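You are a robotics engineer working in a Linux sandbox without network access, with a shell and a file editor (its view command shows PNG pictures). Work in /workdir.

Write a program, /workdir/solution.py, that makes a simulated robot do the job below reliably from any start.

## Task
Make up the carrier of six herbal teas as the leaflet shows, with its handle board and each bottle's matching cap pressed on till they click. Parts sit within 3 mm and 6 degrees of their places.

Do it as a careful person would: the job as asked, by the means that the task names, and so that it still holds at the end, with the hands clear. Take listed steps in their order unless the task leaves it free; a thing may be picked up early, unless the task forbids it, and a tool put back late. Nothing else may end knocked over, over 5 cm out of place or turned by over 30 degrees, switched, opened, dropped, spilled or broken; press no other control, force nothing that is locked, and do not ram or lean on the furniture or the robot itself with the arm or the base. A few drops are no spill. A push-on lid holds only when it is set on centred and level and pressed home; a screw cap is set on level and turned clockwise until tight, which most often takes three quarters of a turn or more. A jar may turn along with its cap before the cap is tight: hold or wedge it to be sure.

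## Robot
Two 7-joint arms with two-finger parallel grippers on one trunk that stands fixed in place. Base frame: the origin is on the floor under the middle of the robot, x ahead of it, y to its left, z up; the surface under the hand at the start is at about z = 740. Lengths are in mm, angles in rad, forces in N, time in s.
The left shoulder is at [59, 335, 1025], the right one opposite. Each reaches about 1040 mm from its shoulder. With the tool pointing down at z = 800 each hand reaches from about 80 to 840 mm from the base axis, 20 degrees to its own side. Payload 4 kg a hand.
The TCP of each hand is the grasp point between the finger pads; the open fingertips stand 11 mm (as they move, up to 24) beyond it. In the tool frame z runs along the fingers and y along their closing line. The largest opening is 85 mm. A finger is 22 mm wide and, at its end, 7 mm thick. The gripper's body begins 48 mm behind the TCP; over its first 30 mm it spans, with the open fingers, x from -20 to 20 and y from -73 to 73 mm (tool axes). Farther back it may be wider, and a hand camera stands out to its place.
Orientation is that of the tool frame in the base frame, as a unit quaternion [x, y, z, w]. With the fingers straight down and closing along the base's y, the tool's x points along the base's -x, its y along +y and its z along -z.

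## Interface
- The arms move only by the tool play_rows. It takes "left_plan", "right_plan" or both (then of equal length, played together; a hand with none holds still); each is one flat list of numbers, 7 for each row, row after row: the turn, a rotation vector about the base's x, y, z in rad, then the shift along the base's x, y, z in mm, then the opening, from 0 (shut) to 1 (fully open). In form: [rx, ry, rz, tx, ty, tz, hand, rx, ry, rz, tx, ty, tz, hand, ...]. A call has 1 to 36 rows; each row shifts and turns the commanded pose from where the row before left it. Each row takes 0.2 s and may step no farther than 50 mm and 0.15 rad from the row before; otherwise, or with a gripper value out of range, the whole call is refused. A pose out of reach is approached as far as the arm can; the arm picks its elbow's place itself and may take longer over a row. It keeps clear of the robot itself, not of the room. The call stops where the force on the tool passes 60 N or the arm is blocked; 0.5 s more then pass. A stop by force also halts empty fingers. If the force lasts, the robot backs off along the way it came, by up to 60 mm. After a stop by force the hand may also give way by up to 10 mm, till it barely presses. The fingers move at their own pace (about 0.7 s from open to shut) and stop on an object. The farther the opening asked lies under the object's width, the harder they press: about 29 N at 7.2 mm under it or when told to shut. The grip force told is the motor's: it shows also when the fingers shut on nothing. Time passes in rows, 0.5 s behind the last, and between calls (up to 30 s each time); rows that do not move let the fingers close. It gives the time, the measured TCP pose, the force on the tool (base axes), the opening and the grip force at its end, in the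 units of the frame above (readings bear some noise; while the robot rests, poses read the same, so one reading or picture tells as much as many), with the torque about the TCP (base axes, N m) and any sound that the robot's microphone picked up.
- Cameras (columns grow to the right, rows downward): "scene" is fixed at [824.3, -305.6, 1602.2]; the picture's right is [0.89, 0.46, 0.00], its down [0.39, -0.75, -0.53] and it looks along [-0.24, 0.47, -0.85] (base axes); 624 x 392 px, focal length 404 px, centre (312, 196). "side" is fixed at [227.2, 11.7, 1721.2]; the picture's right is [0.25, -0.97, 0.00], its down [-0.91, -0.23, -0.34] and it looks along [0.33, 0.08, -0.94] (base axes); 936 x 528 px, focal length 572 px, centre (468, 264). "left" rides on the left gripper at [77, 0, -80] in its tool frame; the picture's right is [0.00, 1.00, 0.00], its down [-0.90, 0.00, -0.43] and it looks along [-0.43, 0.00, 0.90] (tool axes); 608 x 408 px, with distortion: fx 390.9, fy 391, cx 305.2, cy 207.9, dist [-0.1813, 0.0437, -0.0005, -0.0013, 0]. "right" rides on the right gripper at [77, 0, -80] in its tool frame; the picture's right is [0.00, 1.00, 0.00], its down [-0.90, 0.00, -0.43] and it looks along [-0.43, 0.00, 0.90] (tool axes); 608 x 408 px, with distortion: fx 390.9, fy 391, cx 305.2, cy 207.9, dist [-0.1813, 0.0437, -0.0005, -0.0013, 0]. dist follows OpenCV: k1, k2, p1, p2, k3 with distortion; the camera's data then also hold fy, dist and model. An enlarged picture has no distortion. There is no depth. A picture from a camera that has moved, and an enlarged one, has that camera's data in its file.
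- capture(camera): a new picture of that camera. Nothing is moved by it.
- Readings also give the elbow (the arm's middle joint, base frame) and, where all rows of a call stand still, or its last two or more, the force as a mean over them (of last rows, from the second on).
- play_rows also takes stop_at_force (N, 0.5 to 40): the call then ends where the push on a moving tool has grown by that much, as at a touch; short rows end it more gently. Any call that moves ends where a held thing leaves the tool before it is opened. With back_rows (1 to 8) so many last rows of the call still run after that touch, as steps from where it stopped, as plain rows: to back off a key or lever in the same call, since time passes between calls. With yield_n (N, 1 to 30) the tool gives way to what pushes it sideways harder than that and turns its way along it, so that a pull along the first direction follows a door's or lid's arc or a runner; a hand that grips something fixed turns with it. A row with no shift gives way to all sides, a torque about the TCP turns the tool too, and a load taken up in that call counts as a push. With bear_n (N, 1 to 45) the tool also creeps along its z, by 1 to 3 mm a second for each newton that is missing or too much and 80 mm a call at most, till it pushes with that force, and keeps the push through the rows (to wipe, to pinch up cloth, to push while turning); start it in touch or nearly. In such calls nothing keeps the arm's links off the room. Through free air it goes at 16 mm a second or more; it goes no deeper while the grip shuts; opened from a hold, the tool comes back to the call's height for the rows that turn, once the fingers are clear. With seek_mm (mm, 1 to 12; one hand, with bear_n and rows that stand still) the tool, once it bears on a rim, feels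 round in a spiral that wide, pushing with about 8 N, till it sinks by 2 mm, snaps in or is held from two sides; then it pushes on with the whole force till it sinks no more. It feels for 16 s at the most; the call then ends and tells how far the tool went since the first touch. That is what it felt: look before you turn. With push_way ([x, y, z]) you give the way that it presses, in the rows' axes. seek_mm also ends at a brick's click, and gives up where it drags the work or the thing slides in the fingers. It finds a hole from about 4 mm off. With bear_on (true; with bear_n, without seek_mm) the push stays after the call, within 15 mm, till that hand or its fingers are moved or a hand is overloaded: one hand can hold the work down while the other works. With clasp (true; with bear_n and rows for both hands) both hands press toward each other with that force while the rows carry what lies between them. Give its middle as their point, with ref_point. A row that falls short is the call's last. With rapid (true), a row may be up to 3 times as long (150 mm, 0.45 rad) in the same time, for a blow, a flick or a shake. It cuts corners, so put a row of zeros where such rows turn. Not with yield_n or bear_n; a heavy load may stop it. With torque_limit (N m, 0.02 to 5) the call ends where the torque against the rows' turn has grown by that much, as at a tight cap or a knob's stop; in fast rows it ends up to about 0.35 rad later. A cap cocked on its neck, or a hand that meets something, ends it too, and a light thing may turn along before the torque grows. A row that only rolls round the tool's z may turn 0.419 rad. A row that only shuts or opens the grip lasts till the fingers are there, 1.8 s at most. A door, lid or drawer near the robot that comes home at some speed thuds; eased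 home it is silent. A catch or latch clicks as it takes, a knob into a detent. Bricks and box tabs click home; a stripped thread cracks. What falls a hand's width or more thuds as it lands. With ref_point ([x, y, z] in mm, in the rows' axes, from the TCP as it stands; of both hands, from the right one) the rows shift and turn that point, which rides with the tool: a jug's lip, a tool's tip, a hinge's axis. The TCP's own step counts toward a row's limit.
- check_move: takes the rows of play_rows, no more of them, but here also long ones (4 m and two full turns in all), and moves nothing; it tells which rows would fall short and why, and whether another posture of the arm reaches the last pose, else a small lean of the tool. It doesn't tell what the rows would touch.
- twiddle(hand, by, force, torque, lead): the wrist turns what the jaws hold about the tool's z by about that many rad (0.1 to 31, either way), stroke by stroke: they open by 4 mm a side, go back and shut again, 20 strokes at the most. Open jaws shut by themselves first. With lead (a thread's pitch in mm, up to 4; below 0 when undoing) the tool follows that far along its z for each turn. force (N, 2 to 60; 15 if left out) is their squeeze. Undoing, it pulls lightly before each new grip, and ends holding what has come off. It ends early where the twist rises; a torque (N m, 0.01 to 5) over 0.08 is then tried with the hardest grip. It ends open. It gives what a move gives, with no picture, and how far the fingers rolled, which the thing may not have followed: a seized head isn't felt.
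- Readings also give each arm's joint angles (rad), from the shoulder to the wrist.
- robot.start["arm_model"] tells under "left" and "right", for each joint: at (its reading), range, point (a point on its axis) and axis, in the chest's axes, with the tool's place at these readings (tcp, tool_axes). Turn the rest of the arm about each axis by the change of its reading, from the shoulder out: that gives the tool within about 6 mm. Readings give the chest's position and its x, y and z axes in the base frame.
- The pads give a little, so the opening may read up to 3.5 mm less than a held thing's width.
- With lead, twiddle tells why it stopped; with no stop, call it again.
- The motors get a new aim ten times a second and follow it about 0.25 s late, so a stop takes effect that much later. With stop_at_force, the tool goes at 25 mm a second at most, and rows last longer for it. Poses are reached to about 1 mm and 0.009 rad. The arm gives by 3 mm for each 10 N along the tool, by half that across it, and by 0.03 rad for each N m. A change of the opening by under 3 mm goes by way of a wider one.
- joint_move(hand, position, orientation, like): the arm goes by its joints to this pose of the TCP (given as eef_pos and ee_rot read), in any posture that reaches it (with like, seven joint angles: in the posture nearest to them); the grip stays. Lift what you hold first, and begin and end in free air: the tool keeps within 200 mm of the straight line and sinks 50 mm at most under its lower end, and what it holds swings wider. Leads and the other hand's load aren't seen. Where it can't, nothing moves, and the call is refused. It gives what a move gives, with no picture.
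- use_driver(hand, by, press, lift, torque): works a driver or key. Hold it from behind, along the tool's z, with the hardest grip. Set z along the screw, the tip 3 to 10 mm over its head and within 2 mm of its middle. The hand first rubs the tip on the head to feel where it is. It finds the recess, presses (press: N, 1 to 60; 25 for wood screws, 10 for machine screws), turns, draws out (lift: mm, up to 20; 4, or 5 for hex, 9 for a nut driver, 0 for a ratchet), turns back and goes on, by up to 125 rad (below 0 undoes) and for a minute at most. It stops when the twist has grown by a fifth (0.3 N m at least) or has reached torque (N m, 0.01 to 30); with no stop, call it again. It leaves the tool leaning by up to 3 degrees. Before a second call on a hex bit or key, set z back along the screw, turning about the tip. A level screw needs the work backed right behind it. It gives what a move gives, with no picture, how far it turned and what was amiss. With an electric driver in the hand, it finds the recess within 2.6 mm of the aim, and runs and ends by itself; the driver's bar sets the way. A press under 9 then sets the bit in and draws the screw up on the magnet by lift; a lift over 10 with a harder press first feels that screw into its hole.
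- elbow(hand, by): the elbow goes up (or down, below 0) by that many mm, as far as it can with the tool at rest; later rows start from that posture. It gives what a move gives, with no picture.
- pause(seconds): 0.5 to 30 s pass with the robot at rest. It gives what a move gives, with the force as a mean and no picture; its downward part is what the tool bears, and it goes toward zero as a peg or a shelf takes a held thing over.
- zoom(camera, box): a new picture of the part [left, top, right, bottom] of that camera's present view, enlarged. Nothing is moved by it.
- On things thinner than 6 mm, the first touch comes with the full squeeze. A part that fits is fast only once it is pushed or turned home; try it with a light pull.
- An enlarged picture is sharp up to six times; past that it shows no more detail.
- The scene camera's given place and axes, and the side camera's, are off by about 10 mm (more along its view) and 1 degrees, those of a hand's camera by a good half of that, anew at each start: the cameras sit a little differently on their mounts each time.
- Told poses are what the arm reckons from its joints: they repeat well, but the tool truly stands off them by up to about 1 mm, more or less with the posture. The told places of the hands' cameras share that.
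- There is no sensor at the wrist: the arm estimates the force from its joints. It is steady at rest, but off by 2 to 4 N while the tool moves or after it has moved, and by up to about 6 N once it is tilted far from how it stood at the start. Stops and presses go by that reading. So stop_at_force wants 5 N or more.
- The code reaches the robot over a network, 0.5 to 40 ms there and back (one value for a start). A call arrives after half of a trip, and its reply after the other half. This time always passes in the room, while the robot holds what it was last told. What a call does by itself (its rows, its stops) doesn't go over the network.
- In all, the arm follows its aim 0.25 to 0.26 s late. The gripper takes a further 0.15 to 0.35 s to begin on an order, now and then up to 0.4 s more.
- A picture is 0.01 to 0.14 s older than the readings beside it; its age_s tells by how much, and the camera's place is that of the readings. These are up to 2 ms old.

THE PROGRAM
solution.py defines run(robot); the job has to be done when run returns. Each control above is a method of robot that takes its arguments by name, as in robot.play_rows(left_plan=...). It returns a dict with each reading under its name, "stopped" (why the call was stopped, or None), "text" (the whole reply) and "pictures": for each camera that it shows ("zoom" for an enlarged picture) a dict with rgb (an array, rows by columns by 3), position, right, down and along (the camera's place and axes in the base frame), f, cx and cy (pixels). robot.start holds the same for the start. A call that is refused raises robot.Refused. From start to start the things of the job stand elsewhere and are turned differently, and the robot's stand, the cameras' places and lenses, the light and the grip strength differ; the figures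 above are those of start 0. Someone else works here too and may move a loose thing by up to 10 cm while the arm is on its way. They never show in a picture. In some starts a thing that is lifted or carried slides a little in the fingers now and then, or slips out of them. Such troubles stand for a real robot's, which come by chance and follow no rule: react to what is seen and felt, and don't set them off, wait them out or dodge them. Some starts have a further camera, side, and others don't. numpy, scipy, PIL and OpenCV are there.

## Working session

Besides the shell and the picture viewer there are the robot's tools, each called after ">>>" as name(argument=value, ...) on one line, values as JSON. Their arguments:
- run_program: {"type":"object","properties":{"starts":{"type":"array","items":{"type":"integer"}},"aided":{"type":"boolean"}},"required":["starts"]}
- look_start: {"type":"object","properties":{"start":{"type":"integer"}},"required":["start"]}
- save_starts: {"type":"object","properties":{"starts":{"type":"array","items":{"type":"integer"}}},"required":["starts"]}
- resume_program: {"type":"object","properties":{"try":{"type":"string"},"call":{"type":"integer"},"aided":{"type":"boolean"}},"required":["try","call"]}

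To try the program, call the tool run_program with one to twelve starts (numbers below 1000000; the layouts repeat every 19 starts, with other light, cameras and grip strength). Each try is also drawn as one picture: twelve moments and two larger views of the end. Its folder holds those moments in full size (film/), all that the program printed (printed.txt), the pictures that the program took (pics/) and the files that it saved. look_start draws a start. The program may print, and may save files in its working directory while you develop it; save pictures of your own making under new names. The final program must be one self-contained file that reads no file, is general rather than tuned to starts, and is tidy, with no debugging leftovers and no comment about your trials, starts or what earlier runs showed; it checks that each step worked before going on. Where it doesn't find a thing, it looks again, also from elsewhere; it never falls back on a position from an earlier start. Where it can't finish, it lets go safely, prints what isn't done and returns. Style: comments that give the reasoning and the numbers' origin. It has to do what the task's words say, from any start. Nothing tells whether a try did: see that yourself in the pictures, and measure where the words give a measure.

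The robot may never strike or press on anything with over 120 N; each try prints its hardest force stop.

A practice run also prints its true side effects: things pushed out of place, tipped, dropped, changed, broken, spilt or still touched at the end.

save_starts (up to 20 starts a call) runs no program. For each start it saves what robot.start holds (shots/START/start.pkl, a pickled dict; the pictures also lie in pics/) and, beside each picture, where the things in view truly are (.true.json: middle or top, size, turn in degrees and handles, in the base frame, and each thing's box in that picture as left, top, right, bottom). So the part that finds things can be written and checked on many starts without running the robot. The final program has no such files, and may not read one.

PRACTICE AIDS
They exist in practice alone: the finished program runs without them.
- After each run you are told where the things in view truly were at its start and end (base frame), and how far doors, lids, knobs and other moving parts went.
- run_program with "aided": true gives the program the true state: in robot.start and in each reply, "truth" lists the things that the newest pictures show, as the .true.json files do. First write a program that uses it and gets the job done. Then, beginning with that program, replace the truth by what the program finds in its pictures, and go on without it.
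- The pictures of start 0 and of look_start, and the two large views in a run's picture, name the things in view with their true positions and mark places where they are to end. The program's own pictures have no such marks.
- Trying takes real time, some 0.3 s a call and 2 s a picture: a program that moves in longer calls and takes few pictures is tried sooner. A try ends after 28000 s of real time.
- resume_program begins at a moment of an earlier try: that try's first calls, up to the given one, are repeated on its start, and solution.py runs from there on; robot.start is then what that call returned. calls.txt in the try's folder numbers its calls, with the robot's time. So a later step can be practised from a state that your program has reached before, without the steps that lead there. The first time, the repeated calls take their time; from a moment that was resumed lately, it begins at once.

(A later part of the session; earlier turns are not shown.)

```bash
cd /workdir && cat dev/src/30_hand.py dev/src/40_things.py
```

```text
# ---------------------------------------------------------------- the arms

# A hand's camera in its tool frame as it is meant to be mounted: place; right, down, along.
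LENS = np.array([77.0, 0.0, -80.0]), np.array([[0, 1, 0], [-0.9026, 0, -0.4305], [-0.4305, 0, 0.9026]]).T
WIDE = 85.0
# Where each hand rests, out of the other's way.
PARK = {'left': (np.array([480.0, 320, 1030]), tool(0, 5)), 'right': (np.array([480.0, -380, 1030]), tool(0, 15))}


def tip(opening):
    """How far the fingertips stand beyond the TCP: they swing on links 57 mm long."""
    return 10.8 + np.sqrt(57.15 ** 2 - (opening / 2 - 5) ** 2) - 43.04


def pad_edges(eye):
    """Edges of the wide-open black pads (22 x 38 mm) and of their light backing."""
    y, z = 43.0, tip(WIDE)
    one = np.vstack([path((10.7, y + 1.5, z - 5), (10.7, y + 1.5, z - 36), step=1),
                     path((10.7, y + 6.65, z - 36), (10.7, y + 6.65, z - 14), step=1),
                     path((10.7, y + 3, z - 37.76), (10.7, y + 6, z - 37.76), step=0.5),
                     path((-6.5, y, z), (6.5, y, z), step=1),
                     path((-11.4, y, z - 36), (-11.4, y, z - 6), step=1)])
    return np.vstack([one, one * [1, -1, 1, -1, 1, -1]])


def skin(solid, step=12.0):
    """Points on a solid: (middle, half sizes, whether it is round about its z)."""
    middle, half, is_round = solid
    axes = [np.linspace(-1, 1, int(2 * h / step) + 2) for h in half]
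    points = np.stack(np.meshgrid(*axes), -1).reshape(-1, 3)
    points = points[np.abs(points).max(1) > 0.999]
    if is_round:
        flat = points[:, :2]
        flat *= np.abs(flat).max(1, keepdims=True) / (np.linalg.norm(flat, axis=1, keepdims=True) + 1e-9)
    return np.array(middle) + points * half


def finger_hulls(opening):
    """Each pad and each link, with a little to spare, in the tool frame."""
    y, z = opening / 2, tip(opening)
    pad = [(x, b, c) for x in (-12, 12) for b, c in
           ((y - 0.5, z), (y + 8, z), (y + 14, z - 15), (y + 14, z - 40), (y - 0.5, z - 40))]
    link = [(x, b, c) for x in (-15, 16) for b, c in
            ((y + 4, z - 38), (y + 20, z - 32), (y + 32, z - 39), (y / 2 + 58, -48),
             (y / 2 + 58, -62), (y / 2 + 4, -62))]
    return [np.array(hull) * [1, side, 1] for hull in (pad, link) for side in (1, -1)]


@functools.lru_cache(maxsize=32)
def hand_points(opening):
    """Points all over the hand and wrist, in the tool frame."""
    points = [hull[k] + share * (hull[j] - hull[k]) for hull in finger_hulls(opening)
              for k in range(len(hull)) for j in range(k) for share in (0, 0.33, 0.67, 1)]
    body = [((0, 0, -68), (20, 73, 20), False), ((0, 0, -109), (38, 38, 21), True),
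            ((-42, 0, -100), (13, 14, 22), False), ((82, 0, -97), (19, 14, 19), False),
            ((41, 0, -145), (41, 46, 15), False), ((0, 0, -200), (47, 47, 70), True)]
    return np.vstack([np.unique(np.round(np.array(points) / 1.5) * 1.5, axis=0)] + [skin(s, 18) for s in body])


class Hand:
    """One arm with its camera. Rows move the commanded pose, which the robot keeps
    from call to call and follows with a small chance error. So that pose, the aim,
    is kept here too: steering by the readings would add one such error to the next."""

    def __init__(self, robot, side):
        self.robot, self.side = robot, side
        model = robot.start['arm_model'][side]
        joints = np.array(model['point'])
        self.shoulder = joints[1] + robot.start['chest position']
        self.upper, self.fore = np.linalg.norm(joints[3] - joints[1]), np.linalg.norm(joints[5] - joints[3])
        self.length = np.linalg.norm(model['tcp'] - joints[5])
        self.skew = np.zeros(3), np.eye(3)
        self.lens, self.cast = LENS, np.ones(3)
        self.load = self.hold = None        # the thing held, and its pose in the tool frame
        self.first = None                   # that pose when it was gripped, and as it was seen then
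        self.source = None                  # the tool's pose then, if the load can't be stood up so
        self.clicked, self.moves = False, 0
        self.width = 0.0                    # of the load between the pads
        self.rest = PARK[side]
        self.posture = None                 # the joint angles at rest
        self.read(robot.start)
        self.aim, self.ask = self.pose, self.opening

    def read(self, reply):
        side = self.side
        self.told = (np.array(reply[side + '_eef_pos'], float),
                     Rot.from_quat(reply[side + '_ee_rot']).as_matrix())
        self.pose = self.told[0] + self.skew[0], self.skew[1] @ self.told[1]
        self.opening = float(reply[side + '_opening'])
        self.joints, self.elbow = reply[side + '_joint angles'], np.array(reply[side + '_elbow'])
        self.stopped = reply.get('stopped')

    def spare(self, pose):
        """How much reach is left at a pose; the last 10 mm of stretch are too slack to use."""
        return self.upper + self.fore - 10 - np.linalg.norm(backed(pose, self.length)[0] - self.shoulder)

    def forearm(self, pose):
        """The forearm's direction at a pose, with the elbow up."""
        wrist = backed(pose, self.length)[0] - self.shoulder
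        far = np.linalg.norm(wrist)
        dip = np.arccos(np.clip((far ** 2 + self.fore ** 2 - self.upper ** 2) / (2 * far * self.fore), -1, 1))
        return turn(dip * unit(np.cross(UP, wrist))) @ wrist

    def strain(self, pose):
        """How near the wrist's joints are to their stops (3.05, 2.04 and 3.05 rad), or the
        wrist to the shoulder, or to being straight, where it flips. Past 1 it is too near."""
        forearm, fingers = self.forearm(pose), pose[1][:, 2]
        side = np.cross(UP, backed(pose, self.length)[0] - self.shoulder)
        hinge, bend = np.cross(forearm, fingers), angle(forearm, fingers)
        return max(angle(hinge, side) / 2.3, bend / 1.9, 0.2 / (bend + 0.01), 300 / np.linalg.norm(forearm),
                   angle(np.cross(fingers, hinge), pose[1][:, 0]) / 2.6)

    def route(self, start, goal):
        """The straight way, or if that strains the wrist, one through an easy pose."""
        def worst(way):
            return max(self.strain(pose) for pose in along(way))

        if worst([start, goal]) < max(0.9, self.strain(start), self.strain(goal)) + 0.1:
            return [start, goal]
        middle = (start[0] + goal[0]) / 2
        return min(([start, self.within_reach((middle, tool(yaw, tilt))), goal]
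                    for yaw in range(-90, 91, 45) for tilt in (0, 20)), key=worst)

    def within_reach(self, pose):
        """The pose, its wrist leaning toward the shoulder as far as it must to get there."""
        for _ in range(25):
            if self.spare(pose) >= 0 and angle(self.forearm(pose), pose[1][:, 2]) < 1.95:
                break
            axis = np.cross(pose[1][:, 2], pose[0] - self.shoulder)
            pose = pose[0], turn(0.02 * axis / np.linalg.norm(axis)) @ pose[1]
        return pose

    def play(self, steps, **options):
        """Plays (turn, shift) rows; True if they all ran."""
        for k in range(0, len(steps), 36):
            part = steps[k:k + 36]
            plan = [float(v) for twist, shift in part for v in (*twist, *shift, min(1.0, self.ask / WIDE))]
            reply = self.robot.play_rows(**{self.side + '_plan': plan}, **options)
            self.read(reply)
            self.clicked |= any(line.startswith('heard') and ('snap' in line or 'click' in line)
                                for line in reply['text'].splitlines())
            if self.load and (self.opening < self.width - 3.9 or 'left the tool' in (self.stopped or '')):
                self.aim, self.moves, load, self.load = self.pose, 1, self.load, None
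                raise Setback(f'the {load} has slipped out', self.pose[0])
            if self.stopped:
                # After a touch the aim stays on the rows' line, else it is the reading.
                way = sum(shift for _, shift in part)
                if 'line' in self.stopped and np.any(way) and not any(np.any(twist) for twist, _ in part):
                    self.aim = self.aim[0] + way * ((self.pose[0] - self.aim[0]) @ way) / (way @ way), self.aim[1]
                else:
                    self.aim, self.moves = self.pose, 1
                return False
            for twist, shift in part:
                self.aim = self.aim[0] + shift, turn(twist) @ self.aim[1]
        return True

    def go(self, *poses, opening=None, pace=45.0):
        """Goes through free air by straight legs, eased at their ends, at pace mm a row."""
        self.ask = self.ask if opening is None else opening
        steps = []
        for start, goal in zip((self.aim,) + poses, poses):
            shift, twist = goal[0] - start[0], rotvec(goal[1] @ start[1].T)
            rows = max(np.linalg.norm(shift) / pace, np.linalg.norm(twist) / (pace * 0.003))
            share = np.ones(int(np.ceil(rows + 1.0)) if rows > 0.4 else 1)
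            share[[0, -1]] = 0.5
            steps += [(twist * s, shift * s) for s in share / share.sum()]
        if not self.play(steps):
            raise Setback('a move was stopped: ' + self.stopped)
        off, askew = self.pose[0] - self.aim[0], rotvec(self.pose[1] @ self.aim[1].T)
        if np.linalg.norm(off) > 4.0 or np.linalg.norm(askew) > 0.04:
            self.aim, self.moves = self.pose, 1
            raise Setback('the arm fell short')
        # The aim began as one reading: a running mean of the later ones trues it.
        self.moves += 1
        share = max(0.15, 1.0 / (self.moves + 1))
        self.aim = self.aim[0] + share * off, turn(share * askew) @ self.aim[1]

    def lift_elbow(self):
        """Over many moves the elbow drifts sideways, the left one toward the wall."""
        side = np.cross(UP, backed(self.pose, self.length)[0] - self.shoulder)
        if abs((self.elbow - self.shoulder) @ side) > 45 * np.linalg.norm(side):
            before = self.elbow
            self.read(self.robot.elbow(hand=self.side, by=150))
            dbg('elbow', before, self.elbow, self.joints, self.pose[0] - self.aim[0])

    def feel(self, force, *legs, way=-UP):
        """Moves by legs of (mm, mm a row) until a touch; True if it touched."""
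        steps = []
        for length, pace in legs:
            n = int(np.ceil(length / pace))
            steps += [(np.zeros(3), way * length / n) for _ in range(n)]
        return not self.play(steps, stop_at_force=force)

    def grip(self, opening):
        self.ask = opening
        self.play([(np.zeros(3), np.zeros(3))] * 2)

    def let_go(self, opening):
        """Opens in two goes: the loose pads keep a part upright while it settles."""
        self.load = None
        self.grip(self.width + 3)
        self.grip(opening)

    def picture(self):
        return self.robot.capture(camera=self.side)['pictures'][self.side]

    def calibrate(self, pictures):
        """The camera sits up to 2 cm and a degree off its mount. The open fingers,
        which it always sees, show where it is. True if they were made out."""
        self.cast = colour_cast(pictures)
        views = [View(picture, self.cast, LENS) for picture in pictures]
        ways = lattice((18, 1.5), (18, 1.5), (27, 3), 0, 0, 0)
        fits = [fit(views, pad_edges, GREY, nudge(view, pad_edges, GREY, at(0, 0, 0), ways),
                    (5, 5, 5, 0.02, 0.02, 0.02), 3) for view in views[-2:]]
        pose, agree = max(fits, key=lambda found: found[1])
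        self.lens = join(undo(pose), LENS)
        dbg('calib', self.side, agree, self.lens[0] - LENS[0], self.cast)
        return agree > 0.7

    def view(self, picture):
        """A picture as a view from the trued camera, less the fingers."""
        told = np.array(picture['position']), np.column_stack([picture[k] for k in ('right', 'down', 'along')])
        pose = join((told[0], Rot.from_matrix(told[1]).as_matrix()), undo(LENS))
        view = View(picture, self.cast, join(pose, self.lens))
        view.tool = pose
        return view.without([place(pose, hull) for hull in finger_hulls(self.opening)])

    def look(self):
        """A new view. The camera's told place and the tool's differ by a millimetre
        or so with the posture; the aim is kept in the camera's reckoning."""
        view = self.view(self.picture())
        self.aim = self.aim[0] + view.tool[0] - self.pose[0], view.tool[1] @ self.pose[1].T @ self.aim[1]
        self.skew = view.tool[0] - self.told[0], view.tool[1] @ self.told[1].T
        self.pose = view.tool
        return view

    def carrying(self, pose):
        """The tool's pose that brings the load to a pose."""
        return join(pose, undo(self.hold))

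    def load_points(self):
        return place(self.hold, self.load.points()) if self.load else np.zeros((0, 3))


# ---------------------------------------------------------------- the parts
# Each has its origin in the middle of its foot and its z up; a board's x runs along it.
# The carrier's x points away from the robot and its y to the left. Sizes are measured.

FLOOR = 8.0     # the carrier's floor
HEIGHT = {'carrier': 62.0, 'divider': 66.0, 'handle': 170.0, 'bottle': 124.0, 'cap': 14.5}
WIDTH = {'divider': 5.0, 'handle': 5.0, 'bottle': 31.0, 'cap': 38.0}     # between the pads
SOLIDS = {
    'carrier': [((61.5 * x, 91.5 * y, 31), (4 if x else 65.5, 4 if y else 95.5, 31), False)
                for x, y in ((1, 0), (-1, 0), (0, 1), (0, -1))] + [((0, 0, 4), (60, 90, 4), False)],
    'rack': [((0, 0, -2), (56, 57, 2), False), ((50, 0, 7), (6, 57, 7), False), ((-50, 0, 7), (6, 57, 7), False)],
    'divider': [((0, 0, 33), (56.5, 2.5, 33), False)],
    'handle': [((0, 0, 41), (86.5, 2.5, 41), False), ((0, 0, 104), (76, 2.5, 22), False),
               ((47.5, 0, 148), (7.5, 2.5, 22), False), ((-47.5, 0, 148), (7.5, 2.5, 22), False),
               ((0, 0, 160.5), (40, 2.5, 9.5), False)],
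    'bottle': [((0, 0, 48), (25.5, 25.5, 48), True), ((0, 0, 110), (18, 18, 14), True)],
    'cap': [((0, 0, 7.25), (19, 19, 7.25), True)]}
# One half of a board's outline (x, z), from the foot up to the middle of the top.
OUTLINE = {
    'divider': [(56.5, 0), (56.5, 66), (5.5, 66), (3.25, 61), (3.25, 33)],
    'handle': [(86.5, 0), (86.5, 68), (55, 126), (55, 155), (53, 162.5), (47.5, 168), (40, 170), (0, 170)]}
RIM = np.vstack([path(*[(x * a, y * b, 62) for a, b in ((1, -1), (1, 1), (-1, 1), (-1, -1), (1, -1))][::sense])
                 for x, y, sense in ((65.5, 95.5, 1), (57.5, 87.5, -1))])
MOUTH, TEA_LINE = ring(13.07, 124, -1), ring(18.5, 101.5)     # inside the lip; the white neck's foot
CAP_TOP = ring(18.95, 14.5)


def board_edges(kind, eye):
    """The edges of a board's narrow faces, which are lit from above, as far as they face the eye."""
    rows = []
    for side in (1, -1):
        corners = np.array([(side * x, 0, z) for x, z in OUTLINE[kind]], float)
        facing = [side * np.cross(b - a, eye - a)[1] > 0.15 * np.linalg.norm(b - a) * np.linalg.norm(eye - a)
                  and b[0] * side < a[0] * side and b[2] >= a[2] for a, b in zip(corners, corners[1:])]
        y = np.array([0, 2.5 * side, 0])
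        for k in np.nonzero(facing)[0]:
            a, b = corners[k], corners[k + 1]
            rows += [path(a + y, b + y), path(b - y, a - y)]
            if not facing[k - 1]:
                rows.append(path(a - 0.7 * y, a + 0.7 * y, step=0.5))
            if b[0] and not facing[k + 1]:
                rows.append(path(b + 0.7 * y, b - 0.7 * y, step=0.5))
    rows = np.vstack(rows or [path((-9, 2.5, 0), (9, 2.5, 0))])
    # The handle's head hides some of its shoulders.
    past = rows[:, 0] + (eye[0] - rows[:, 0]) * (160 - rows[:, 2]) / max(1.0, eye[2] - 100)
    return rows[(kind != 'handle') | (np.abs(rows[:, 2] - 97) > 30) | (np.abs(past) > 55)]


def bottle_edges(eye):
    """The mouth, and the neck's foot where the collar (radius 17.8, 10 mm higher) doesn't hide it."""
    past = TEA_LINE[:, :2] + (eye[:2] - TEA_LINE[:, :2]) * 10 / max(20.0, eye[2] - 101.5)
    return np.vstack([MOUTH, TEA_LINE[np.linalg.norm(past, axis=1) > 18.4]])


def cap_outline(eye):
    """A cap against what is behind it: the foot on the eye's side, the top on the other."""
    near = CAP_TOP[:, :2] @ eye[:2] > 18.95 ** 2
    return CAP_TOP - np.outer(near, [0, 0, 14.5, 0, 0, 0])


class Thing:
    def __init__(self, kind, pose, colour=None):
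        self.kind, self.pose, self.colour = kind, pose, colour
        self.mix = TINT.get(colour) if kind == 'cap' else BLUE if kind == 'bottle' else WOOD
        self.seat = None        # its pose in the carrier, once it is in

    def __str__(self):
        return ' '.join(filter(None, (self.colour, self.kind)))

    def edges(self, eye):
        if self.kind in OUTLINE:
            return board_edges(self.kind, eye)
        return bottle_edges(eye) if self.kind == 'bottle' else RIM if self.kind == 'carrier' else CAP_TOP

    def middle(self):
        return place(self.pose, (0, 0, HEIGHT.get(self.kind, 0) / 2))

    def points(self):
        return np.vstack([skin(solid) for solid in SOLIDS[self.kind]])

    def hulls(self, above=-np.inf):
        """Its solids as clouds of points, as far as they stand above a height."""
        clouds = [place(self.pose, skin(solid)) for solid in SOLIDS[self.kind]]
        return [np.maximum(c, [-np.inf, -np.inf, above]) for c in clouds if c[:, 2].max() > above + 3]

    def gaps(self, points):
        """The distances of points from it; below 0 inside."""
        local, least = place(undo(self.pose), points), np.inf
        for middle, half, is_round in SOLIDS[self.kind]:
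            d = np.abs(local - middle)
            if is_round:
                d[..., 0], d[..., 1] = np.hypot(d[..., 0], d[..., 1]), 0
            d -= half
            least = np.minimum(least, np.linalg.norm(np.maximum(d, 0), axis=-1) + np.minimum(d.max(-1), 0))
        return least

    def fitted(self, views, ways=None, rise=1.5):
        """Its pose in the views, standing level, and how well that agrees. It is
        also tried after the best of the ways, as the nearest view has it."""
        slack = 3, 3, rise, 0, 0, 0.0 if self.kind in ('bottle', 'cap') else 0.03
        starts = [self.pose]
        if ways is not None:
            starts.insert(0, nudge(nearest(views, self.pose[0], 1)[0], self.edges, self.mix, self.pose, ways))
        return max((fit(views, self.edges, self.mix, pose, slack) for pose in starts), key=lambda found: found[1])

    def tint(self, views):
        """The shares of colours on a board's face, a cap's top, or a bottle's shoulder and label's borders."""
        found = []
        for view in views:
            eye = place(undo(self.pose), view.eye)
            if self.kind in OUTLINE:
                rows = outline(self.kind)
                points = rows[:, :3] + 5 * np.cross(rows[:, 3:], (0, 1, 0))
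            elif self.kind == 'cap':
                points = np.vstack([ring(r, 14.5)[:, :3] for r in (3, 7, 11, 15)])
            else:
                points = np.vstack([ring(r, z)[:, :3] for r, z in ((21, 98), (22.5, 95), (25.3, 73.5), (25.3, 22.5))])
                # The shoulder slopes; the label is only clear from 20 degrees off the vertical.
                points = points[points[:, :2] @ eye[:2] / 25 - 25 > np.where(points[:, 2] > 90, -10, 0.35 * eye[2] - 25)]
            if len(points):
                found.append(view.colours(place(self.pose, points)))
        return shares(np.vstack(found) if found else [])


def tea(tint):
    """A bottle's colour. The green ones' tea is nearly black: only their labels have it."""
    return max(TINT, key=lambda colour: tint[colour] + (0.25 if colour == 'green' else 0))


def hollow(views, pose):
    """Whether what is taken for a cap's top is its open end. Seen at a slant, the inner
    wall then shows on the far side, under half as bright as the rest; a top is even."""
    rim, ratios = ring(1, 0)[:, :3], []
    for view in views:
        eye = place(undo(pose), view.eye) - (0, 0, 14.5)
        slant, far = np.hypot(*eye[:2]) / max(eye[2], 1e-3), rim[rim @ unit(eye * (1, 1, 0)) < -0.8]
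        if 0.25 < slant < 1.1:
            wall, floor = (view.colours(place(pose, far * r + (0, 0, 14.5))) for r in (16 - 5 * slant, -9))
            if len(wall) == len(floor) == len(far):
                ratios.append(np.median(wall.sum(1)) / (np.median(floor.sum(1)) + 1))
    return bool(ratios) and np.median(ratios) < 0.66


def slotted(views, pose, colour):
    """Whether what is taken for a cap is the other job's plug of like size. That has slots,
    a quarter darker and duller than the rest; a gleam on a cap changes only one of the two."""
    top, ratios = place(pose, np.vstack([ring(r, 14.5)[:, :3] for r in (3, 6, 9, 12)])), []
    for view in views:
        rgb = view.colours(top)
        if len(rgb) == len(top) and shares(rgb)[colour] > 0.8 and angle(view.eye - top[0], pose[1][:, 2]) < 0.9:
            ratios.append(max(np.percentile(v, 3) / np.median(v) for v in (rgb.sum(1), rgb @ TINT[colour])))
    return bool(ratios) and np.median(ratios) < 0.86


def find_carrier(views, hidden, before):
    """The carrier anywhere in reach, or where it was before, less what the parts in it hide."""
    found = [(None, 0.55)]
    starts = [(views, pose) for _, pose in search(views, RIM, WOOD, TABLE, (620, 120), (230, 250),
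                                                  np.arange(-60, 61, 1.5), 2)]
    for seen, pose in starts + ([([view.without(hidden) for view in views], before.pose)] if before else []):
        found.append(Thing('carrier', pose).fitted(seen))
        dbg('carrier?', found[-1][0][0], found[-1][1])
    pose = max(found, key=lambda f: f[1])[0]
    return pose and Thing('carrier', pose)


def find_boards(views, kind, before):
    """Boards that stand where one stood before, or in the rack, whose plate is 4 mm thick."""
    top = board_edges(kind, 999 * UP)
    starts = search(views, top[top[:, 2] == HEIGHT[kind]], WOOD, TABLE + 4, (720, -80), 150, np.arange(-45, 46, 2.0), 4)
    fits = [Thing(kind, pose).fitted(views, lattice((9, 1), 0, 0, 0, 0, 0))
            for pose in before + [pose for score, pose in starts if score > 0.5]]
    found = []
    for pose, agree in sorted(fits, key=lambda f: -f[1]):
        dbg(kind + '?', pose[0], agree) if agree > 0.4 else 0
        if agree > 0.52 and all(np.linalg.norm(board.pose[0] - pose[0]) > 30 for board in found):
            found.append(Thing(kind, pose))
    return found


def find_bottles(views, middle, half, sure=0.55):
    found = []
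    for score, pose in search(views, MOUTH, BLUE, TABLE, middle, half, count=int(np.max(half) / 12) + 1):
        bottle = Thing('bottle', pose)
        bottle.pose, agree = bottle.fitted(views)
        tint = bottle.tint(views)
        dbg('bottle?', bottle.pose[0], '%.2f %.2f' % (score, agree), {k: round(float(v), 2) for k, v in tint.items()}) if 0.42 < agree < 0.7 else 0
        if agree > sure and tint['grey'] < 0.85:
            bottle.colour = tea(tint)
            found.append((agree, bottle))
    return [bottle for _, bottle in sorted(found, key=lambda f: -f[0])]


def find_caps(views, colour, middle, half):
    """Discs of the cap's size and colour that lie top up on the grey worktop:
    the leaflet's printed caps have brown round them."""
    found = []
    for _, pose in search(views, CAP_TOP, TINT[colour], TABLE, middle, half, count=8):
        cap = Thing('cap', pose, colour)
        near = sorted((v for v in views if v.sees(v.pixels(place(pose, CAP_TOP[:, :3]))).mean() > 0.7),
                      key=lambda v: -cap.tint([v])[colour])[:2]
        if not near:
            continue
        cap.pose, agree = cap.fitted(near)
        around = shares(near[0].colours(place(cap.pose, ring(28, 7)[:, :3])))['grey']
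        if (agree > 0.6 and cap.tint(near[:1])[colour] > 0.8 and around > 0.35
                and not hollow(views, cap.pose) and not slotted(views, cap.pose, colour)):
            found.append(cap)
    return found
```

```bash
cd /workdir && cat dev/src/45_fallen.py dev/src/50_bench.py
```

```text
# ---------------------------------------------------------------- parts that have fallen

def stereo(views):
    """Points and colours of all that shows an edge or a grain in the first view. The
    others were taken a few cm from it, and are laid on it for one height after another."""
    first = views[0]
    v, u = np.mgrid[:first.rgb.shape[0], :first.rgb.shape[1]].astype(np.float32)
    lens = first.lens
    matrix = np.array([[lens['f'], 0, lens['cx']], [0, lens.get('fy', lens['f']), lens['cy']], [0, 0, 1]])
    flat = cv2.undistortPointsIter(np.stack([u, v], -1).reshape(-1, 1, 2), matrix, np.array(lens['dist'], float),
                                   None, None, (cv2.TERM_CRITERIA_COUNT, 20, 0))
    rays = np.concatenate([flat.reshape(*u.shape, 2), np.ones_like(u)[..., None]], -1) @ first.axes.T
    rays = (rays / np.maximum(-rays[..., 2:], 0.05)).astype(np.float32)
    # Gleams and the hand's shadow move with the camera, so only fine detail is compared.
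    detail = [view.rgb - cv2.GaussianBlur(view.rgb, (0, 0), 2.5) for view in views]
    drops = 1 / np.linspace(1 / (first.eye[2] - TABLE + 15), 1 / (first.eye[2] - TABLE - 185), 90)
    costs = np.zeros((len(drops), *u.shape), np.float32)
    for k, drop in enumerate(drops):
        each = []
        for view, image in zip(views[1:], detail[1:]):
            coarse = view.pixels(first.eye + drop * rays[2::4, 2::4] - 0.5 * drop * (rays[2::4, 2::4] - rays[1::4, 1::4]))
            uv = cv2.resize(coarse.astype(np.float32), u.shape[::-1])
            unlike = cv2.transform(cv2.absdiff(view.read(image, uv), detail[0]), np.ones((1, 3), np.float32))
            each.append(cv2.blur(np.where(view.sees(uv), np.minimum(unlike, 30), 30), (5, 5)))
        # Of two opposite views, one may have the point hidden.
        costs[k] = np.minimum(each[0], each[2]) + np.minimum(each[1], each[3])
    best = np.clip(costs.argmin(0), 1, len(drops) - 2)
    a, b, c = (np.take_along_axis(costs, (best + k)[None], 0)[0] for k in (-1, 0, 1))
    rival = np.where(np.abs(np.arange(len(drops))[:, None, None] - best) > 4, costs, np.inf).min(0)
    good = (rival > 1.35 * b + 1.0) & (b <= np.minimum(a, c)) & (first.clear > 0)
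    good &= cv2.blur(good.astype(np.float32), (5, 5)) > 0.5
    # An edge lends its height to the pixels beside it: only its crest is kept.
    good &= cv2.Canny(first.rgb.astype(np.uint8), 8, 16, L2gradient=True) > 0
    step = best + 0.5 * (a - c) / np.maximum(a - 2 * b + c, 1e-3)
    points = first.eye + rays * np.interp(step, np.arange(len(drops)), drops)[..., None]
    points = points[good]
    return points[cKDTree(points).query(points, 5)[0][:, -1] < 4]


# The rest of each board's half outline, with the wood on its left, and the round parts'
# profiles (radius, z) with the corners at which a ring shows.
LOWER_EDGES = {
    'divider': [[(0, 0), (56.5, 0)], [(3.25, 33), (0, 33)]],
    'handle': [[(0, 0), (24.5, 0), (26.75, 5), (26.75, 33), (33.25, 33), (33.25, 5), (35.5, 0), (86.5, 0)],
               [(0, 151), (27.5, 151), (36.3, 147.3), (40, 138.5), (36.3, 129.7), (27.5, 126), (0, 126)]]}
PROFILE = {
    'bottle': ([(0, 0), (23.5, 0), (25.3, 4), (25.3, 21), (25.3, 76), (25.3, 84), (23, 93), (18.5, 101.5),
                (15.7, 105), (15.7, 113), (15.5, 124), (13, 124), (13, 123)], (1, 3, 4, 7, 10, 11)),
    'cap': ([(17, 1), (17, 0), (19, 0), (19, 14.5), (0, 14.5)], (1, 2, 3))}

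FLIP = np.array([0, 0, HEIGHT['cap']]), np.diag([1.0, -1, -1])


def outline(kind):
    half = np.vstack([path(*[(x, 0, z) for x, z in line]) for line in [OUTLINE[kind]] + LOWER_EDGES[kind]])
    return np.vstack([half, half * [-1, 1, 1, 1, 1, -1]])


def silhouette(kind, eye):
    """The edges that a part shows to an eye anywhere in its frame."""
    if kind in OUTLINE:
        rows = outline(kind)
        narrow = ((eye - rows[:, :3]) * np.cross(rows[:, 3:], (0, -1, 0))).sum(1) > 0
        rows[:, 1] = np.where(narrow, -2.5, 2.5) * np.sign(eye[1])
        return rows
    corners, rings = PROFILE[kind]
    corners, rows = np.array([(r, 0, z) for r, z in corners], float), []
    far, toward = np.hypot(*eye[:2]) + 1e-6, np.arctan2(eye[1], eye[0])
    for r, _, z, dr, _, dz in path(*corners):
        grazing = (r + dr * (eye[2] - z) / dz) / far if dz > 0.5 else 2
        for a in toward + np.array([1, -1]) * np.arccos(grazing) if abs(grazing) < 0.9 else ():
            rows.append([r * np.cos(a), r * np.sin(a), z, dr * np.cos(a), dr * np.sin(a), dz])
    for k in rings:
        circle = ring(corners[k, 0], corners[k, 2])
        out, up = circle[:, :2] @ eye[:2] / corners[k, 0] - corners[k, 0], eye[2] - corners[k, 2]
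        facing = [dz * out - dr * up > 0.1 * np.hypot(dr, dz) * np.linalg.norm(eye)
                  for dr, _, dz in np.diff(corners[k - 1:k + 2], axis=0)]
        rows += list(circle[facing[0] | facing[1]])
    return np.array(rows)


def features(kind):
    """Where on a part the stereo finds points: a board's outline, a cap's rims, all over a bottle."""
    if kind in OUTLINE:
        return outline(kind)[:, :3]
    if kind == 'cap':
        return np.vstack([ring(r, z)[:, :3] for r, z in ((19, 14.5), (19, 0), (17, 0))])
    return np.vstack([ring(r, z)[:, :3] for r, _, z, *_ in path(*[(r, 0, z) for r, z in PROFILE[kind][0][1:]], step=2)])


def triangles(points, count, size, rng):
    """Chance triples of points no farther apart than size: their sides, middles and axes."""
    a, b, c = points[rng.integers(len(points), size=(3, 12 * count))]
    sides = np.linalg.norm([b - a, c - b, a - c], axis=2).T
    normal = np.cross(b - a, c - a)
    keep = np.nonzero((sides.max(1) < size) & (np.linalg.norm(normal, axis=1) > 0.02 * size ** 2))[0][:count]
    x, z = ((v / np.linalg.norm(v, axis=1, keepdims=True)) for v in ((b - a)[keep], normal[keep]))
    return sides[keep], (a + b + c)[keep] / 3, np.stack([x, np.cross(z, x), z], -1)


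def guesses(kind, cloud, count=10):
    """Poses in which a part passes through most points of a cloud. Triangles of the cloud are
    laid on like triangles of the part; the best of these are drawn onto their nearest points."""
    rng, model = np.random.default_rng(0), features(kind)
    cloud = cloud[np.unique(np.round(cloud / 3), axis=0, return_index=True)[1]]
    size = np.ptp(model, axis=0).max()
    if len(cloud) < 20:
        return []
    there, here = triangles(cloud, 20000, size, rng), triangles(model, 200000, size, rng)
    if not len(there[0]):
        return []
    like = cKDTree(here[0]).query(there[0], 4)[1].ravel()
    axes = np.repeat(there[2], 4, 0) @ here[2][like].transpose(0, 2, 1)
    places = np.repeat(there[1], 4, 0) - np.einsum('kij,kj->ki', axes, here[1][like])
    lowest = places[:, 2] + (axes[:, 2] @ model[::len(model) // 40].T).min(1)
    places, axes = places[lowest > TABLE - 8], axes[lowest > TABLE - 8]
    # A table of the part's nearest point for each 2 mm cell round it.
    corner = model.min(0) - 12
    cells = np.stack(np.meshgrid(*[np.arange(a, b + 12, 2.0) for a, b in zip(corner, model.max(0))], indexing='ij'), -1)
    nearest = model[cKDTree(model).query(cells)[1]].astype(np.float32)

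    def match(points, places, axes, spread):
        local = (points[None] - places[:, None]).astype(np.float32) @ axes.astype(np.float32)
        index = np.clip(((local - corner) / 2).round().astype(int), 0, np.array(cells.shape[:3]) - 1)
        near = nearest[index[..., 0], index[..., 1], index[..., 2]]
        return near, np.exp(-0.5 * ((local - near) ** 2).sum(2) / spread ** 2)

    some = cloud[rng.permutation(len(cloud))[:250]]
    score = np.hstack([match(some, places[k:k + 2000], axes[k:k + 2000], 3.5)[1].sum(1)
                       for k in range(0, len(places) + 1, 2000)])
    best = np.argsort(-score)[:300]
    places, axes = places[best], axes[best]
    for spread in np.linspace(5, 2, 16):
        near, weight = match(cloud, places, axes, spread)
        share = weight[..., None] / (weight.sum(1)[:, None, None] + 1e-9)
        mine, theirs = (share * near).sum(1), (share * cloud).sum(1)
        u, _, v = np.linalg.svd((share * (cloud - theirs[:, None])).transpose(0, 2, 1) @ (near - mine[:, None]))
        u[..., 2] *= np.sign(np.linalg.det(u @ v))[:, None]
        axes = u @ v
        places = theirs - np.einsum('kij,kj->ki', axes, mine)
    found = []
    for k in np.argsort(-weight.sum(1)):
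        if all(np.linalg.norm(places[k] - p) + 60 * np.linalg.norm(axes[k, :, 2] - a[:, 2]) > 12 for p, a in found):
            found.append((places[k], axes[k]))
    return found[:count]


def fit_freely(views, kind, pose, slack=4.0, swing=0.08):
    middle = at(0, 0, HEIGHT[kind] / 2)

    def edges(eye):
        return silhouette(kind, eye + middle[0]) - np.r_[middle[0], 0, 0, 0]

    turns = swing, swing, swing * (kind in OUTLINE)
    pose, agree = fit(views, edges, None, join(pose, middle), (slack, slack, slack, *turns), 3.5)
    return join(pose, undo(middle)), agree


def laid_flat(board):
    """A board's pose flat on the worktop, under where its middle is."""
    normal = board.pose[1][:, 1] * np.sign(board.pose[1][2, 1])
    axes = turn(np.cross(normal, UP) / np.sinc(angle(normal, UP) / np.pi)) @ board.pose[1]
    return np.r_[board.middle()[:2], TABLE + 2.5] - axes[:, 2] * HEIGHT[board.kind] / 2, axes


def judge(views, thing, known):
    """Fits a part in any pose, less what known things in front of it hide. Gives
    how well its edges agree, or 0 if it is not of the right colour."""
    hidden = [hull for t in known if apart(t.pose, thing.pose) < 300 for hull in t.hulls(thing.middle()[2] + 6)]
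    views = [view.without(hidden) for view in views]
    thing.pose, agree = fit_freely(views, thing.kind, thing.pose)
    if thing.kind == 'cap':         # its edges fit either way up
        thing.pose, over = sorted((thing.pose, join(thing.pose, FLIP)), key=lambda pose: -pose[1][2, 2])
    x, _, z = thing.middle()
    if thing.kind in OUTLINE and z < TABLE + 4.5 and abs(thing.pose[1][2, 1]) > 0.985:
        thing.pose = laid_flat(thing)
    if x > 790 and z > TABLE + 28:      # a picture on the leaflet, whose foot is at x = 795 or beyond
        return 0
    tint = thing.tint(views)
    fitting = tint[thing.colour or 'wood'] > 0.6
    if thing.kind == 'cap' and hollow(views, thing.pose):
        thing.pose = over
    elif thing.kind == 'cap':
        fitting &= not slotted(views, thing.pose, thing.colour)
    elif thing.kind == 'bottle':    # in a cell of the carrier, the first known thing, its label is hidden
        fitting = tea(tint) == thing.colour and (tint[thing.colour] > 0.12 or known[0].gaps(thing.pose[0]) < 4)
    points = place(thing.pose, features(thing.kind))
    free = points[:, 2].min() > TABLE - 8 and all((t.gaps(points) < -1.5).mean() < 0.1 for t in known)
    new = all(t.kind != thing.kind or np.linalg.norm(t.middle() - thing.middle()) > 8 for t in known)
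    return agree * fitting * free * new


def find_fallen(views, cloud, kind, colour, known, poses=()):
    """The best pose for a part among the points that no known thing accounts for.
    Past x = 820 stands the leaflet, and no hand reaches anything there."""
    points = cloud[(cloud[:, 2] > TABLE + 2) & (cloud[:, 0] < 820)]
    points = points[np.min([t.gaps(points) for t in known], 0) > 2.5]
    if kind != 'bottle':
        votes = np.zeros(len(points))
        for view in views:
            painted = colour_map(view.rgb.reshape(-1, 3))[colour or 'wood'].reshape(view.clear.shape)
            uv = view.pixels(points[None])
            beside = view.read(cv2.dilate(painted.astype(np.float32), np.ones((7, 7))), uv) > 0.5
            votes += (view.sees(uv) * np.where(beside, 1, -2))[0]
        points = points[votes > 0]
    poses = list(poses) + guesses(kind, points)
    if kind in OUTLINE and len(points):
        # A board that stands shows little but its top edge.
        top = board_edges(kind, 999 * UP)
        high = points[np.abs(points[:, 2] - TABLE - HEIGHT[kind] - 5) < 12]
        for middle in high[:: 1 + len(high) // 3]:
            poses += [pose for _, pose in search(views, top[top[:, 2] == HEIGHT[kind]], WOOD, middle[2] - HEIGHT[kind],
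                                                 middle, 60, np.arange(-90, 90, 3.0), 1)]
    if kind == 'bottle':
        poses += [pose for _, pose in search(views, MOUTH, BLUE, TABLE + FLOOR, known[0].pose[0], 100, count=6)]
    if kind == 'cap':
        poses += [pose for _, pose in search(views, CAP_TOP, TINT[colour], TABLE, views[0].eye, 170, count=4)]
    things = [Thing(kind, pose, colour) for pose in poses]
    return max([(judge(views, thing, known), thing) for thing in things] + [(0, None)], key=lambda found: found[0])


# ---------------------------------------------------------------- the bench

# The leaflet's steps: kind, colour and seat in the carrier, whose red dot is at +y.
# Cells lie 60 mm apart; a cap that is home has its foot 113.5 mm over its bottle's.
CELLS = [(colour, x, y) for colour, y in (('yellow', 60), ('red', 0), ('green', -60)) for x in (30, -30)]
STEPS = ([('divider', None, (0, y, FLOOR, 0)) for y in (30, -30)] + [('handle', None, (0, 0, FLOOR, 90))]
         + [('bottle', colour, (x, y, FLOOR, 0)) for colour, x, y in CELLS]
         + [('cap', colour, (x, y, FLOOR + 113.5, 0)) for colour, x, y in CELLS])
# Openings on the way to a part and on letting go: what the neighbours leave room for.
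OPENING = {'divider': (24, 22), 'handle': (25, 25), 'bottle': (52, 46), 'cap': (56, 50)}
TOP = TABLE + FLOOR + HEIGHT['handle']      # nothing stands taller
# The left camera's x and y at z = 1150, and the tool's tilt: at 25 it looks straight down.
SURVEY = [(590, 310, 12), (700, 310, 25), (700, 80, 25), (700, -100, 25), (590, -60, 12), (570, 130, 15)]
ELSEWHERE = [(520, 230, 0), (640, 390, 18), (750, 200, 32), (730, -20, 32), (640, -150, 15), (520, -80, 0)]


def grip_on(kind, tilt, shift):
    """The tool's pose in a part's frame as it grips it, shifted along the part's x."""
    lean, axes = np.radians(tilt), tool(0, tilt)
    if kind in OUTLINE:     # a point 12 mm up the pads, 9 mm under the top edge
        up, height = 12, HEIGHT[kind] - 9
    elif kind == 'bottle':  # flat on the neck, the pads' corners just over the collar at 112
        up, height = 4, 117 + 8 * np.tan(lean)
    else:                   # the pads' corners 3 mm over the cap's foot
        up, height = 3, 6 + 11 * np.sin(lean)
    return np.array([shift, 0, height]) - axes[:, 2] * (tip(WIDTH[kind]) - up), axes


class Bench:
    """Knows where things are, and moves the hands among them."""

    def __init__(self, robot):
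        self.robot = robot
        self.left, self.right = Hand(robot, 'left'), Hand(robot, 'right')
        self.carrier = self.rack = None
        self.loose, self.fallen, self.placed = [], [], []
        self.views = []     # those of the last survey
        self.tried = []     # grips on fallen parts: the tool's pose, the part's middle
        self.awkward = []   # standing parts, once for each time that they could not be taken
        self.retaken = []   # boards that were found standing at a new place
        self.lost = None    # where a part was last seen or felt
        self.vain = 0       # searches of the whole worktop that found nothing
        self.dot = None     # 1 or -1: the carrier stands with its red dot to the left or right

    def other(self, hand):
        return self.right if hand is self.left else self.left

    def user(self, kind):
        """The hand that puts in parts of a kind."""
        return self.right if kind == 'handle' else self.left

    def things(self):
        return [t for t in (self.carrier, self.rack) if t] + self.loose + self.fallen + self.placed

    def move_carrier(self, pose):
        self.carrier.pose = pose
        for thing in self.placed:
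            thing.pose = join(pose, thing.seat)

    def outside(self, thing):
        return (np.abs(place(undo(self.carrier.pose), thing.pose[0])[:2]) > (65.5, 95.5)).any()

    def goal(self, seat):
        x, y, z, yaw = seat
        return join(self.carrier.pose, at(x, self.dot * y, z, yaw))

    def clearance(self, points, but=None):
        gaps = [t.gaps(points).min() for t in self.things()
                if t is not but and np.linalg.norm(t.pose[0] - points[0]) < 450]
        return min(gaps + [WALL - 8 - points[:, 1].max()])

    def choose(self, hand, thing, goal):
        """The grip, and the part's turn here and at its goal, with most room round the hand.
        It must reach a little above both, where the part moves straight. Gives (cost, ...)."""
        board = thing.kind in OUTLINE
        points = [hand_points(opening) for opening in OPENING[thing.kind]]

        def cheapest(pose, yaws, grip, rise, points):
            best = np.inf, pose
            for yaw in yaws:
                turned = pose[0], pose[1] @ spin(yaw)
                there, absolute = join(turned, grip), heading(turned[1][:, 0])
                if abs(absolute) < 115 and hand.spare(raised(there, rise)) > 0:
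                    room = self.clearance(place(there, points), thing)
                    if room > 1:
                        cost = 30 / min(room, 20) + abs(absolute) / 100 + 5 * max(0, hand.strain(there) - 1)
                        best = min(best, (cost, turned), key=lambda found: found[0])
            return best

        best = (np.inf,)
        for tilt in {'divider': (25, 30, 35, 20), 'handle': (40, 43, 46, 49)}.get(thing.kind, range(6, 36, 3)):
            for shift in (0,) if board else (0, 2, 4):
                grip = grip_on(thing.kind, tilt, shift)
                cost = abs(tilt - 25) / 20 if board else tilt / 12 + shift / 3
                put = cheapest(goal, (0, 180) if board else (0, -8, 8), grip, 72, points[1])
                if cost + put[0] < best[0]:
                    here = thing.pose if board else at(*thing.pose[0])
                    take = cheapest(here, (0, 180) if board else range(-75, 76, 15), grip, 30, points[0])
                    best = min(best, (cost + put[0] + take[0], grip, take[1], put[1]), key=lambda found: found[0])
        return best

    def handy(self, thing):
        """Whether a standing part can be taken and put in its seat with room to spare."""
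        seat = next(step[2] for step in STEPS[len(self.placed):] if step[:2] == (thing.kind, thing.colour))
        return self.choose(self.user(thing.kind), thing, self.goal(seat))[0] < (9 if thing.kind in OUTLINE else 16)

    def travel(self, hand, goal=None, opening=None, above=False):
        """Up, across and down; with above, it stops over the goal. Anything may have been
        moved since it was seen, so the crossing is over the tallest thing there is. Boards
        only move between the rack and the carrier, and are carried just over those."""
        fingers, load = hand_points(round(hand.opening)), hand.load_points()

        def under(height, pose):
            return max(0.0, height - place(pose, np.vstack([fingers, load]))[:, 2].min())

        def free(pose):
            return (self.clearance(place(pose, load)) > 9 and self.clearance(place(pose, fingers)) > 1 and
                    all(t.gaps(place(pose, load)).min() > 30 for t in self.loose if t.kind == 'bottle'))

        low = (TABLE + 32, TABLE + 92) if goal and hand.load and hand.load.kind in OUTLINE and hand.first else ()
        for height in low + (TOP + 14,):
            way = hand.route(*(hand.within_reach(raised(p, under(height, p))) for p in (hand.aim, goal or hand.aim)))
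            dip = max(under(height - 8, pose) for pose in along(way))
            way = [hand.within_reach(raised(pose, dip)) for pose in way]
            if height > TOP or all(free(pose) for pose in along(way, 15)):
                break
        # The first 30 mm are straight up, before the wrist leans for reach.
        way.insert(0, hand.within_reach(raised(hand.aim, min(30, under(height, hand.aim)))))
        way += [goal] if goal and not above else []
        way = [b for a, b in zip([hand.aim] + way, way)
               if np.linalg.norm(a[0] - b[0]) + 100 * np.linalg.norm(a[1] - b[1]) > 0.5]
        hand.go(*way or [hand.aim], opening=opening, pace=30 if hand.load else 45)
        hand.lift_elbow()

    def park(self, hand):
        """Takes a hand to its rest, and there to its usual posture if the wrist has flipped."""
        self.travel(hand, hand.rest)
        if np.abs(np.subtract(hand.joints, hand.posture)).max() > 1.5:
            dbg('POSTURE', hand.joints, hand.posture)
            hand.read(self.robot.joint_move(hand=hand.side, position=hand.rest[0].tolist(), like=hand.posture,
                                            orientation=Rot.from_matrix(hand.rest[1]).as_quat().tolist()))
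            hand.aim, hand.moves = hand.pose, 1

    def look_from(self, hand, x, y, z, tilt):
        camera = np.array([x, y, z], float), tool(0, tilt)
        self.travel(hand, hand.within_reach(join(camera, (-LENS[0], np.eye(3)))), WIDE)
        return hand.look()

    def unfold(self, hand):
        """At the start the last joint is near its stop. Half a turn, away from the stop,
        brings the camera to the far side; the pictures on the way true the camera."""
        pictures = [self.robot.start['pictures'][hand.side]]
        left = hand is self.left
        yaw = 90 if (hand.joints[6] > 0) != left else -90
        for pose in ((np.array([480.0, 150 if left else -220, 1030]), tool(yaw, 5)), hand.rest):
            hand.go(pose, opening=WIDE)
            pictures.append(hand.picture())
        hand.posture = hand.joints
        for shift in (40, -80, 40):
            if hand.calibrate(pictures):
                break
            hand.go((hand.aim[0] + [shift, 0, 0], hand.aim[1]))
            pictures.append(hand.picture())
        return [hand.view(picture) for picture in pictures]

    def missing(self, wanted):
        """The sorts of part that the steps want and that aren't standing anywhere."""
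        have, lacking = [(t.kind, t.colour) for t in self.loose], []
        for step in wanted:
            have.remove(step[:2]) if step[:2] in have else lacking.append(step[:2])
        return lacking

    def survey(self, wanted, views=()):
        """Finds the carrier and all parts that stand loose. If fewer are seen than
        the steps still to do want, it looks from elsewhere too."""
        self.views, before = list(views), [t for t in self.loose if t.kind in OUTLINE]
        views, carrier = self.views, None
        for places in (SURVEY, ELSEWHERE):
            views += [self.look_from(self.left, x, y, 1150, tilt) for x, y, tilt in places]
            hidden = [hull for t in self.placed for hull in t.hulls(TABLE + HEIGHT['carrier'] + 13)]
            carrier = find_carrier(views, hidden, self.carrier) or carrier
            if not carrier:
                continue
            self.carrier = carrier
            self.move_carrier(carrier.pose)
            found = find_bottles(views, (600, 150), (300, 340))
            found += [cap for colour in TINT for cap in find_caps(views, colour, (600, 70), (300, 410))]
            for kind in {step[0] for step in wanted} & set(OUTLINE):
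                found += find_boards(views, kind, [t.pose for t in before if t.kind == kind])
            self.loose = [t for t in found if self.outside(t)]
            dividers = [t.pose for t in self.loose if t.kind == 'divider']
            if len(dividers) == 2 and not self.rack:        # its middle slot is the one on the right
                self.rack = Thing('rack', min(dividers, key=lambda pose: pose[0][1]))
            dbg('survey', self.carrier.pose[0], heading(self.carrier.pose[1][:, 0]), [(str(t), t.pose[0].round().tolist()) for t in self.loose], 'missing', self.missing(wanted))
            if not self.missing(wanted):
                break
        if not carrier:
            raise Setback('the carrier was not found')

    def find_dot(self):
        """The red dot is on one long face, 80 mm from its middle and 37 up. If that spot
        of the near face is bare wood, the carrier stands the other way round."""
        spot, views = place(self.carrier.pose, [-65.5, 80, 37] + lattice(0, (3, 1.5), (3, 1.5))), list(self.views)
        hidden = [hull for t in self.loose if t.pose[0][0] < spot[0, 0] for hull in t.hulls()]
        for aside in (0, -90, 90, None):
            seen = [shares(view.without(hidden).colours(spot)) for view in views
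                    if unit(spot[0] - view.eye) @ self.carrier.pose[1][:, 0] > 0.15]
            dbg('dot', ['%.2f/%.2f' % (s['red'], s['wood']) for s in seen])
            if any(s['red'] > 0.3 for s in seen):
                return 1
            if aside is not None:
                views.append(self.look_from(self.left, spot[0, 0] - 110, spot[0, 1] + aside, 1100, 18))
        return -1 if any(s['wood'] > 0.9 for s in seen) else 1
```

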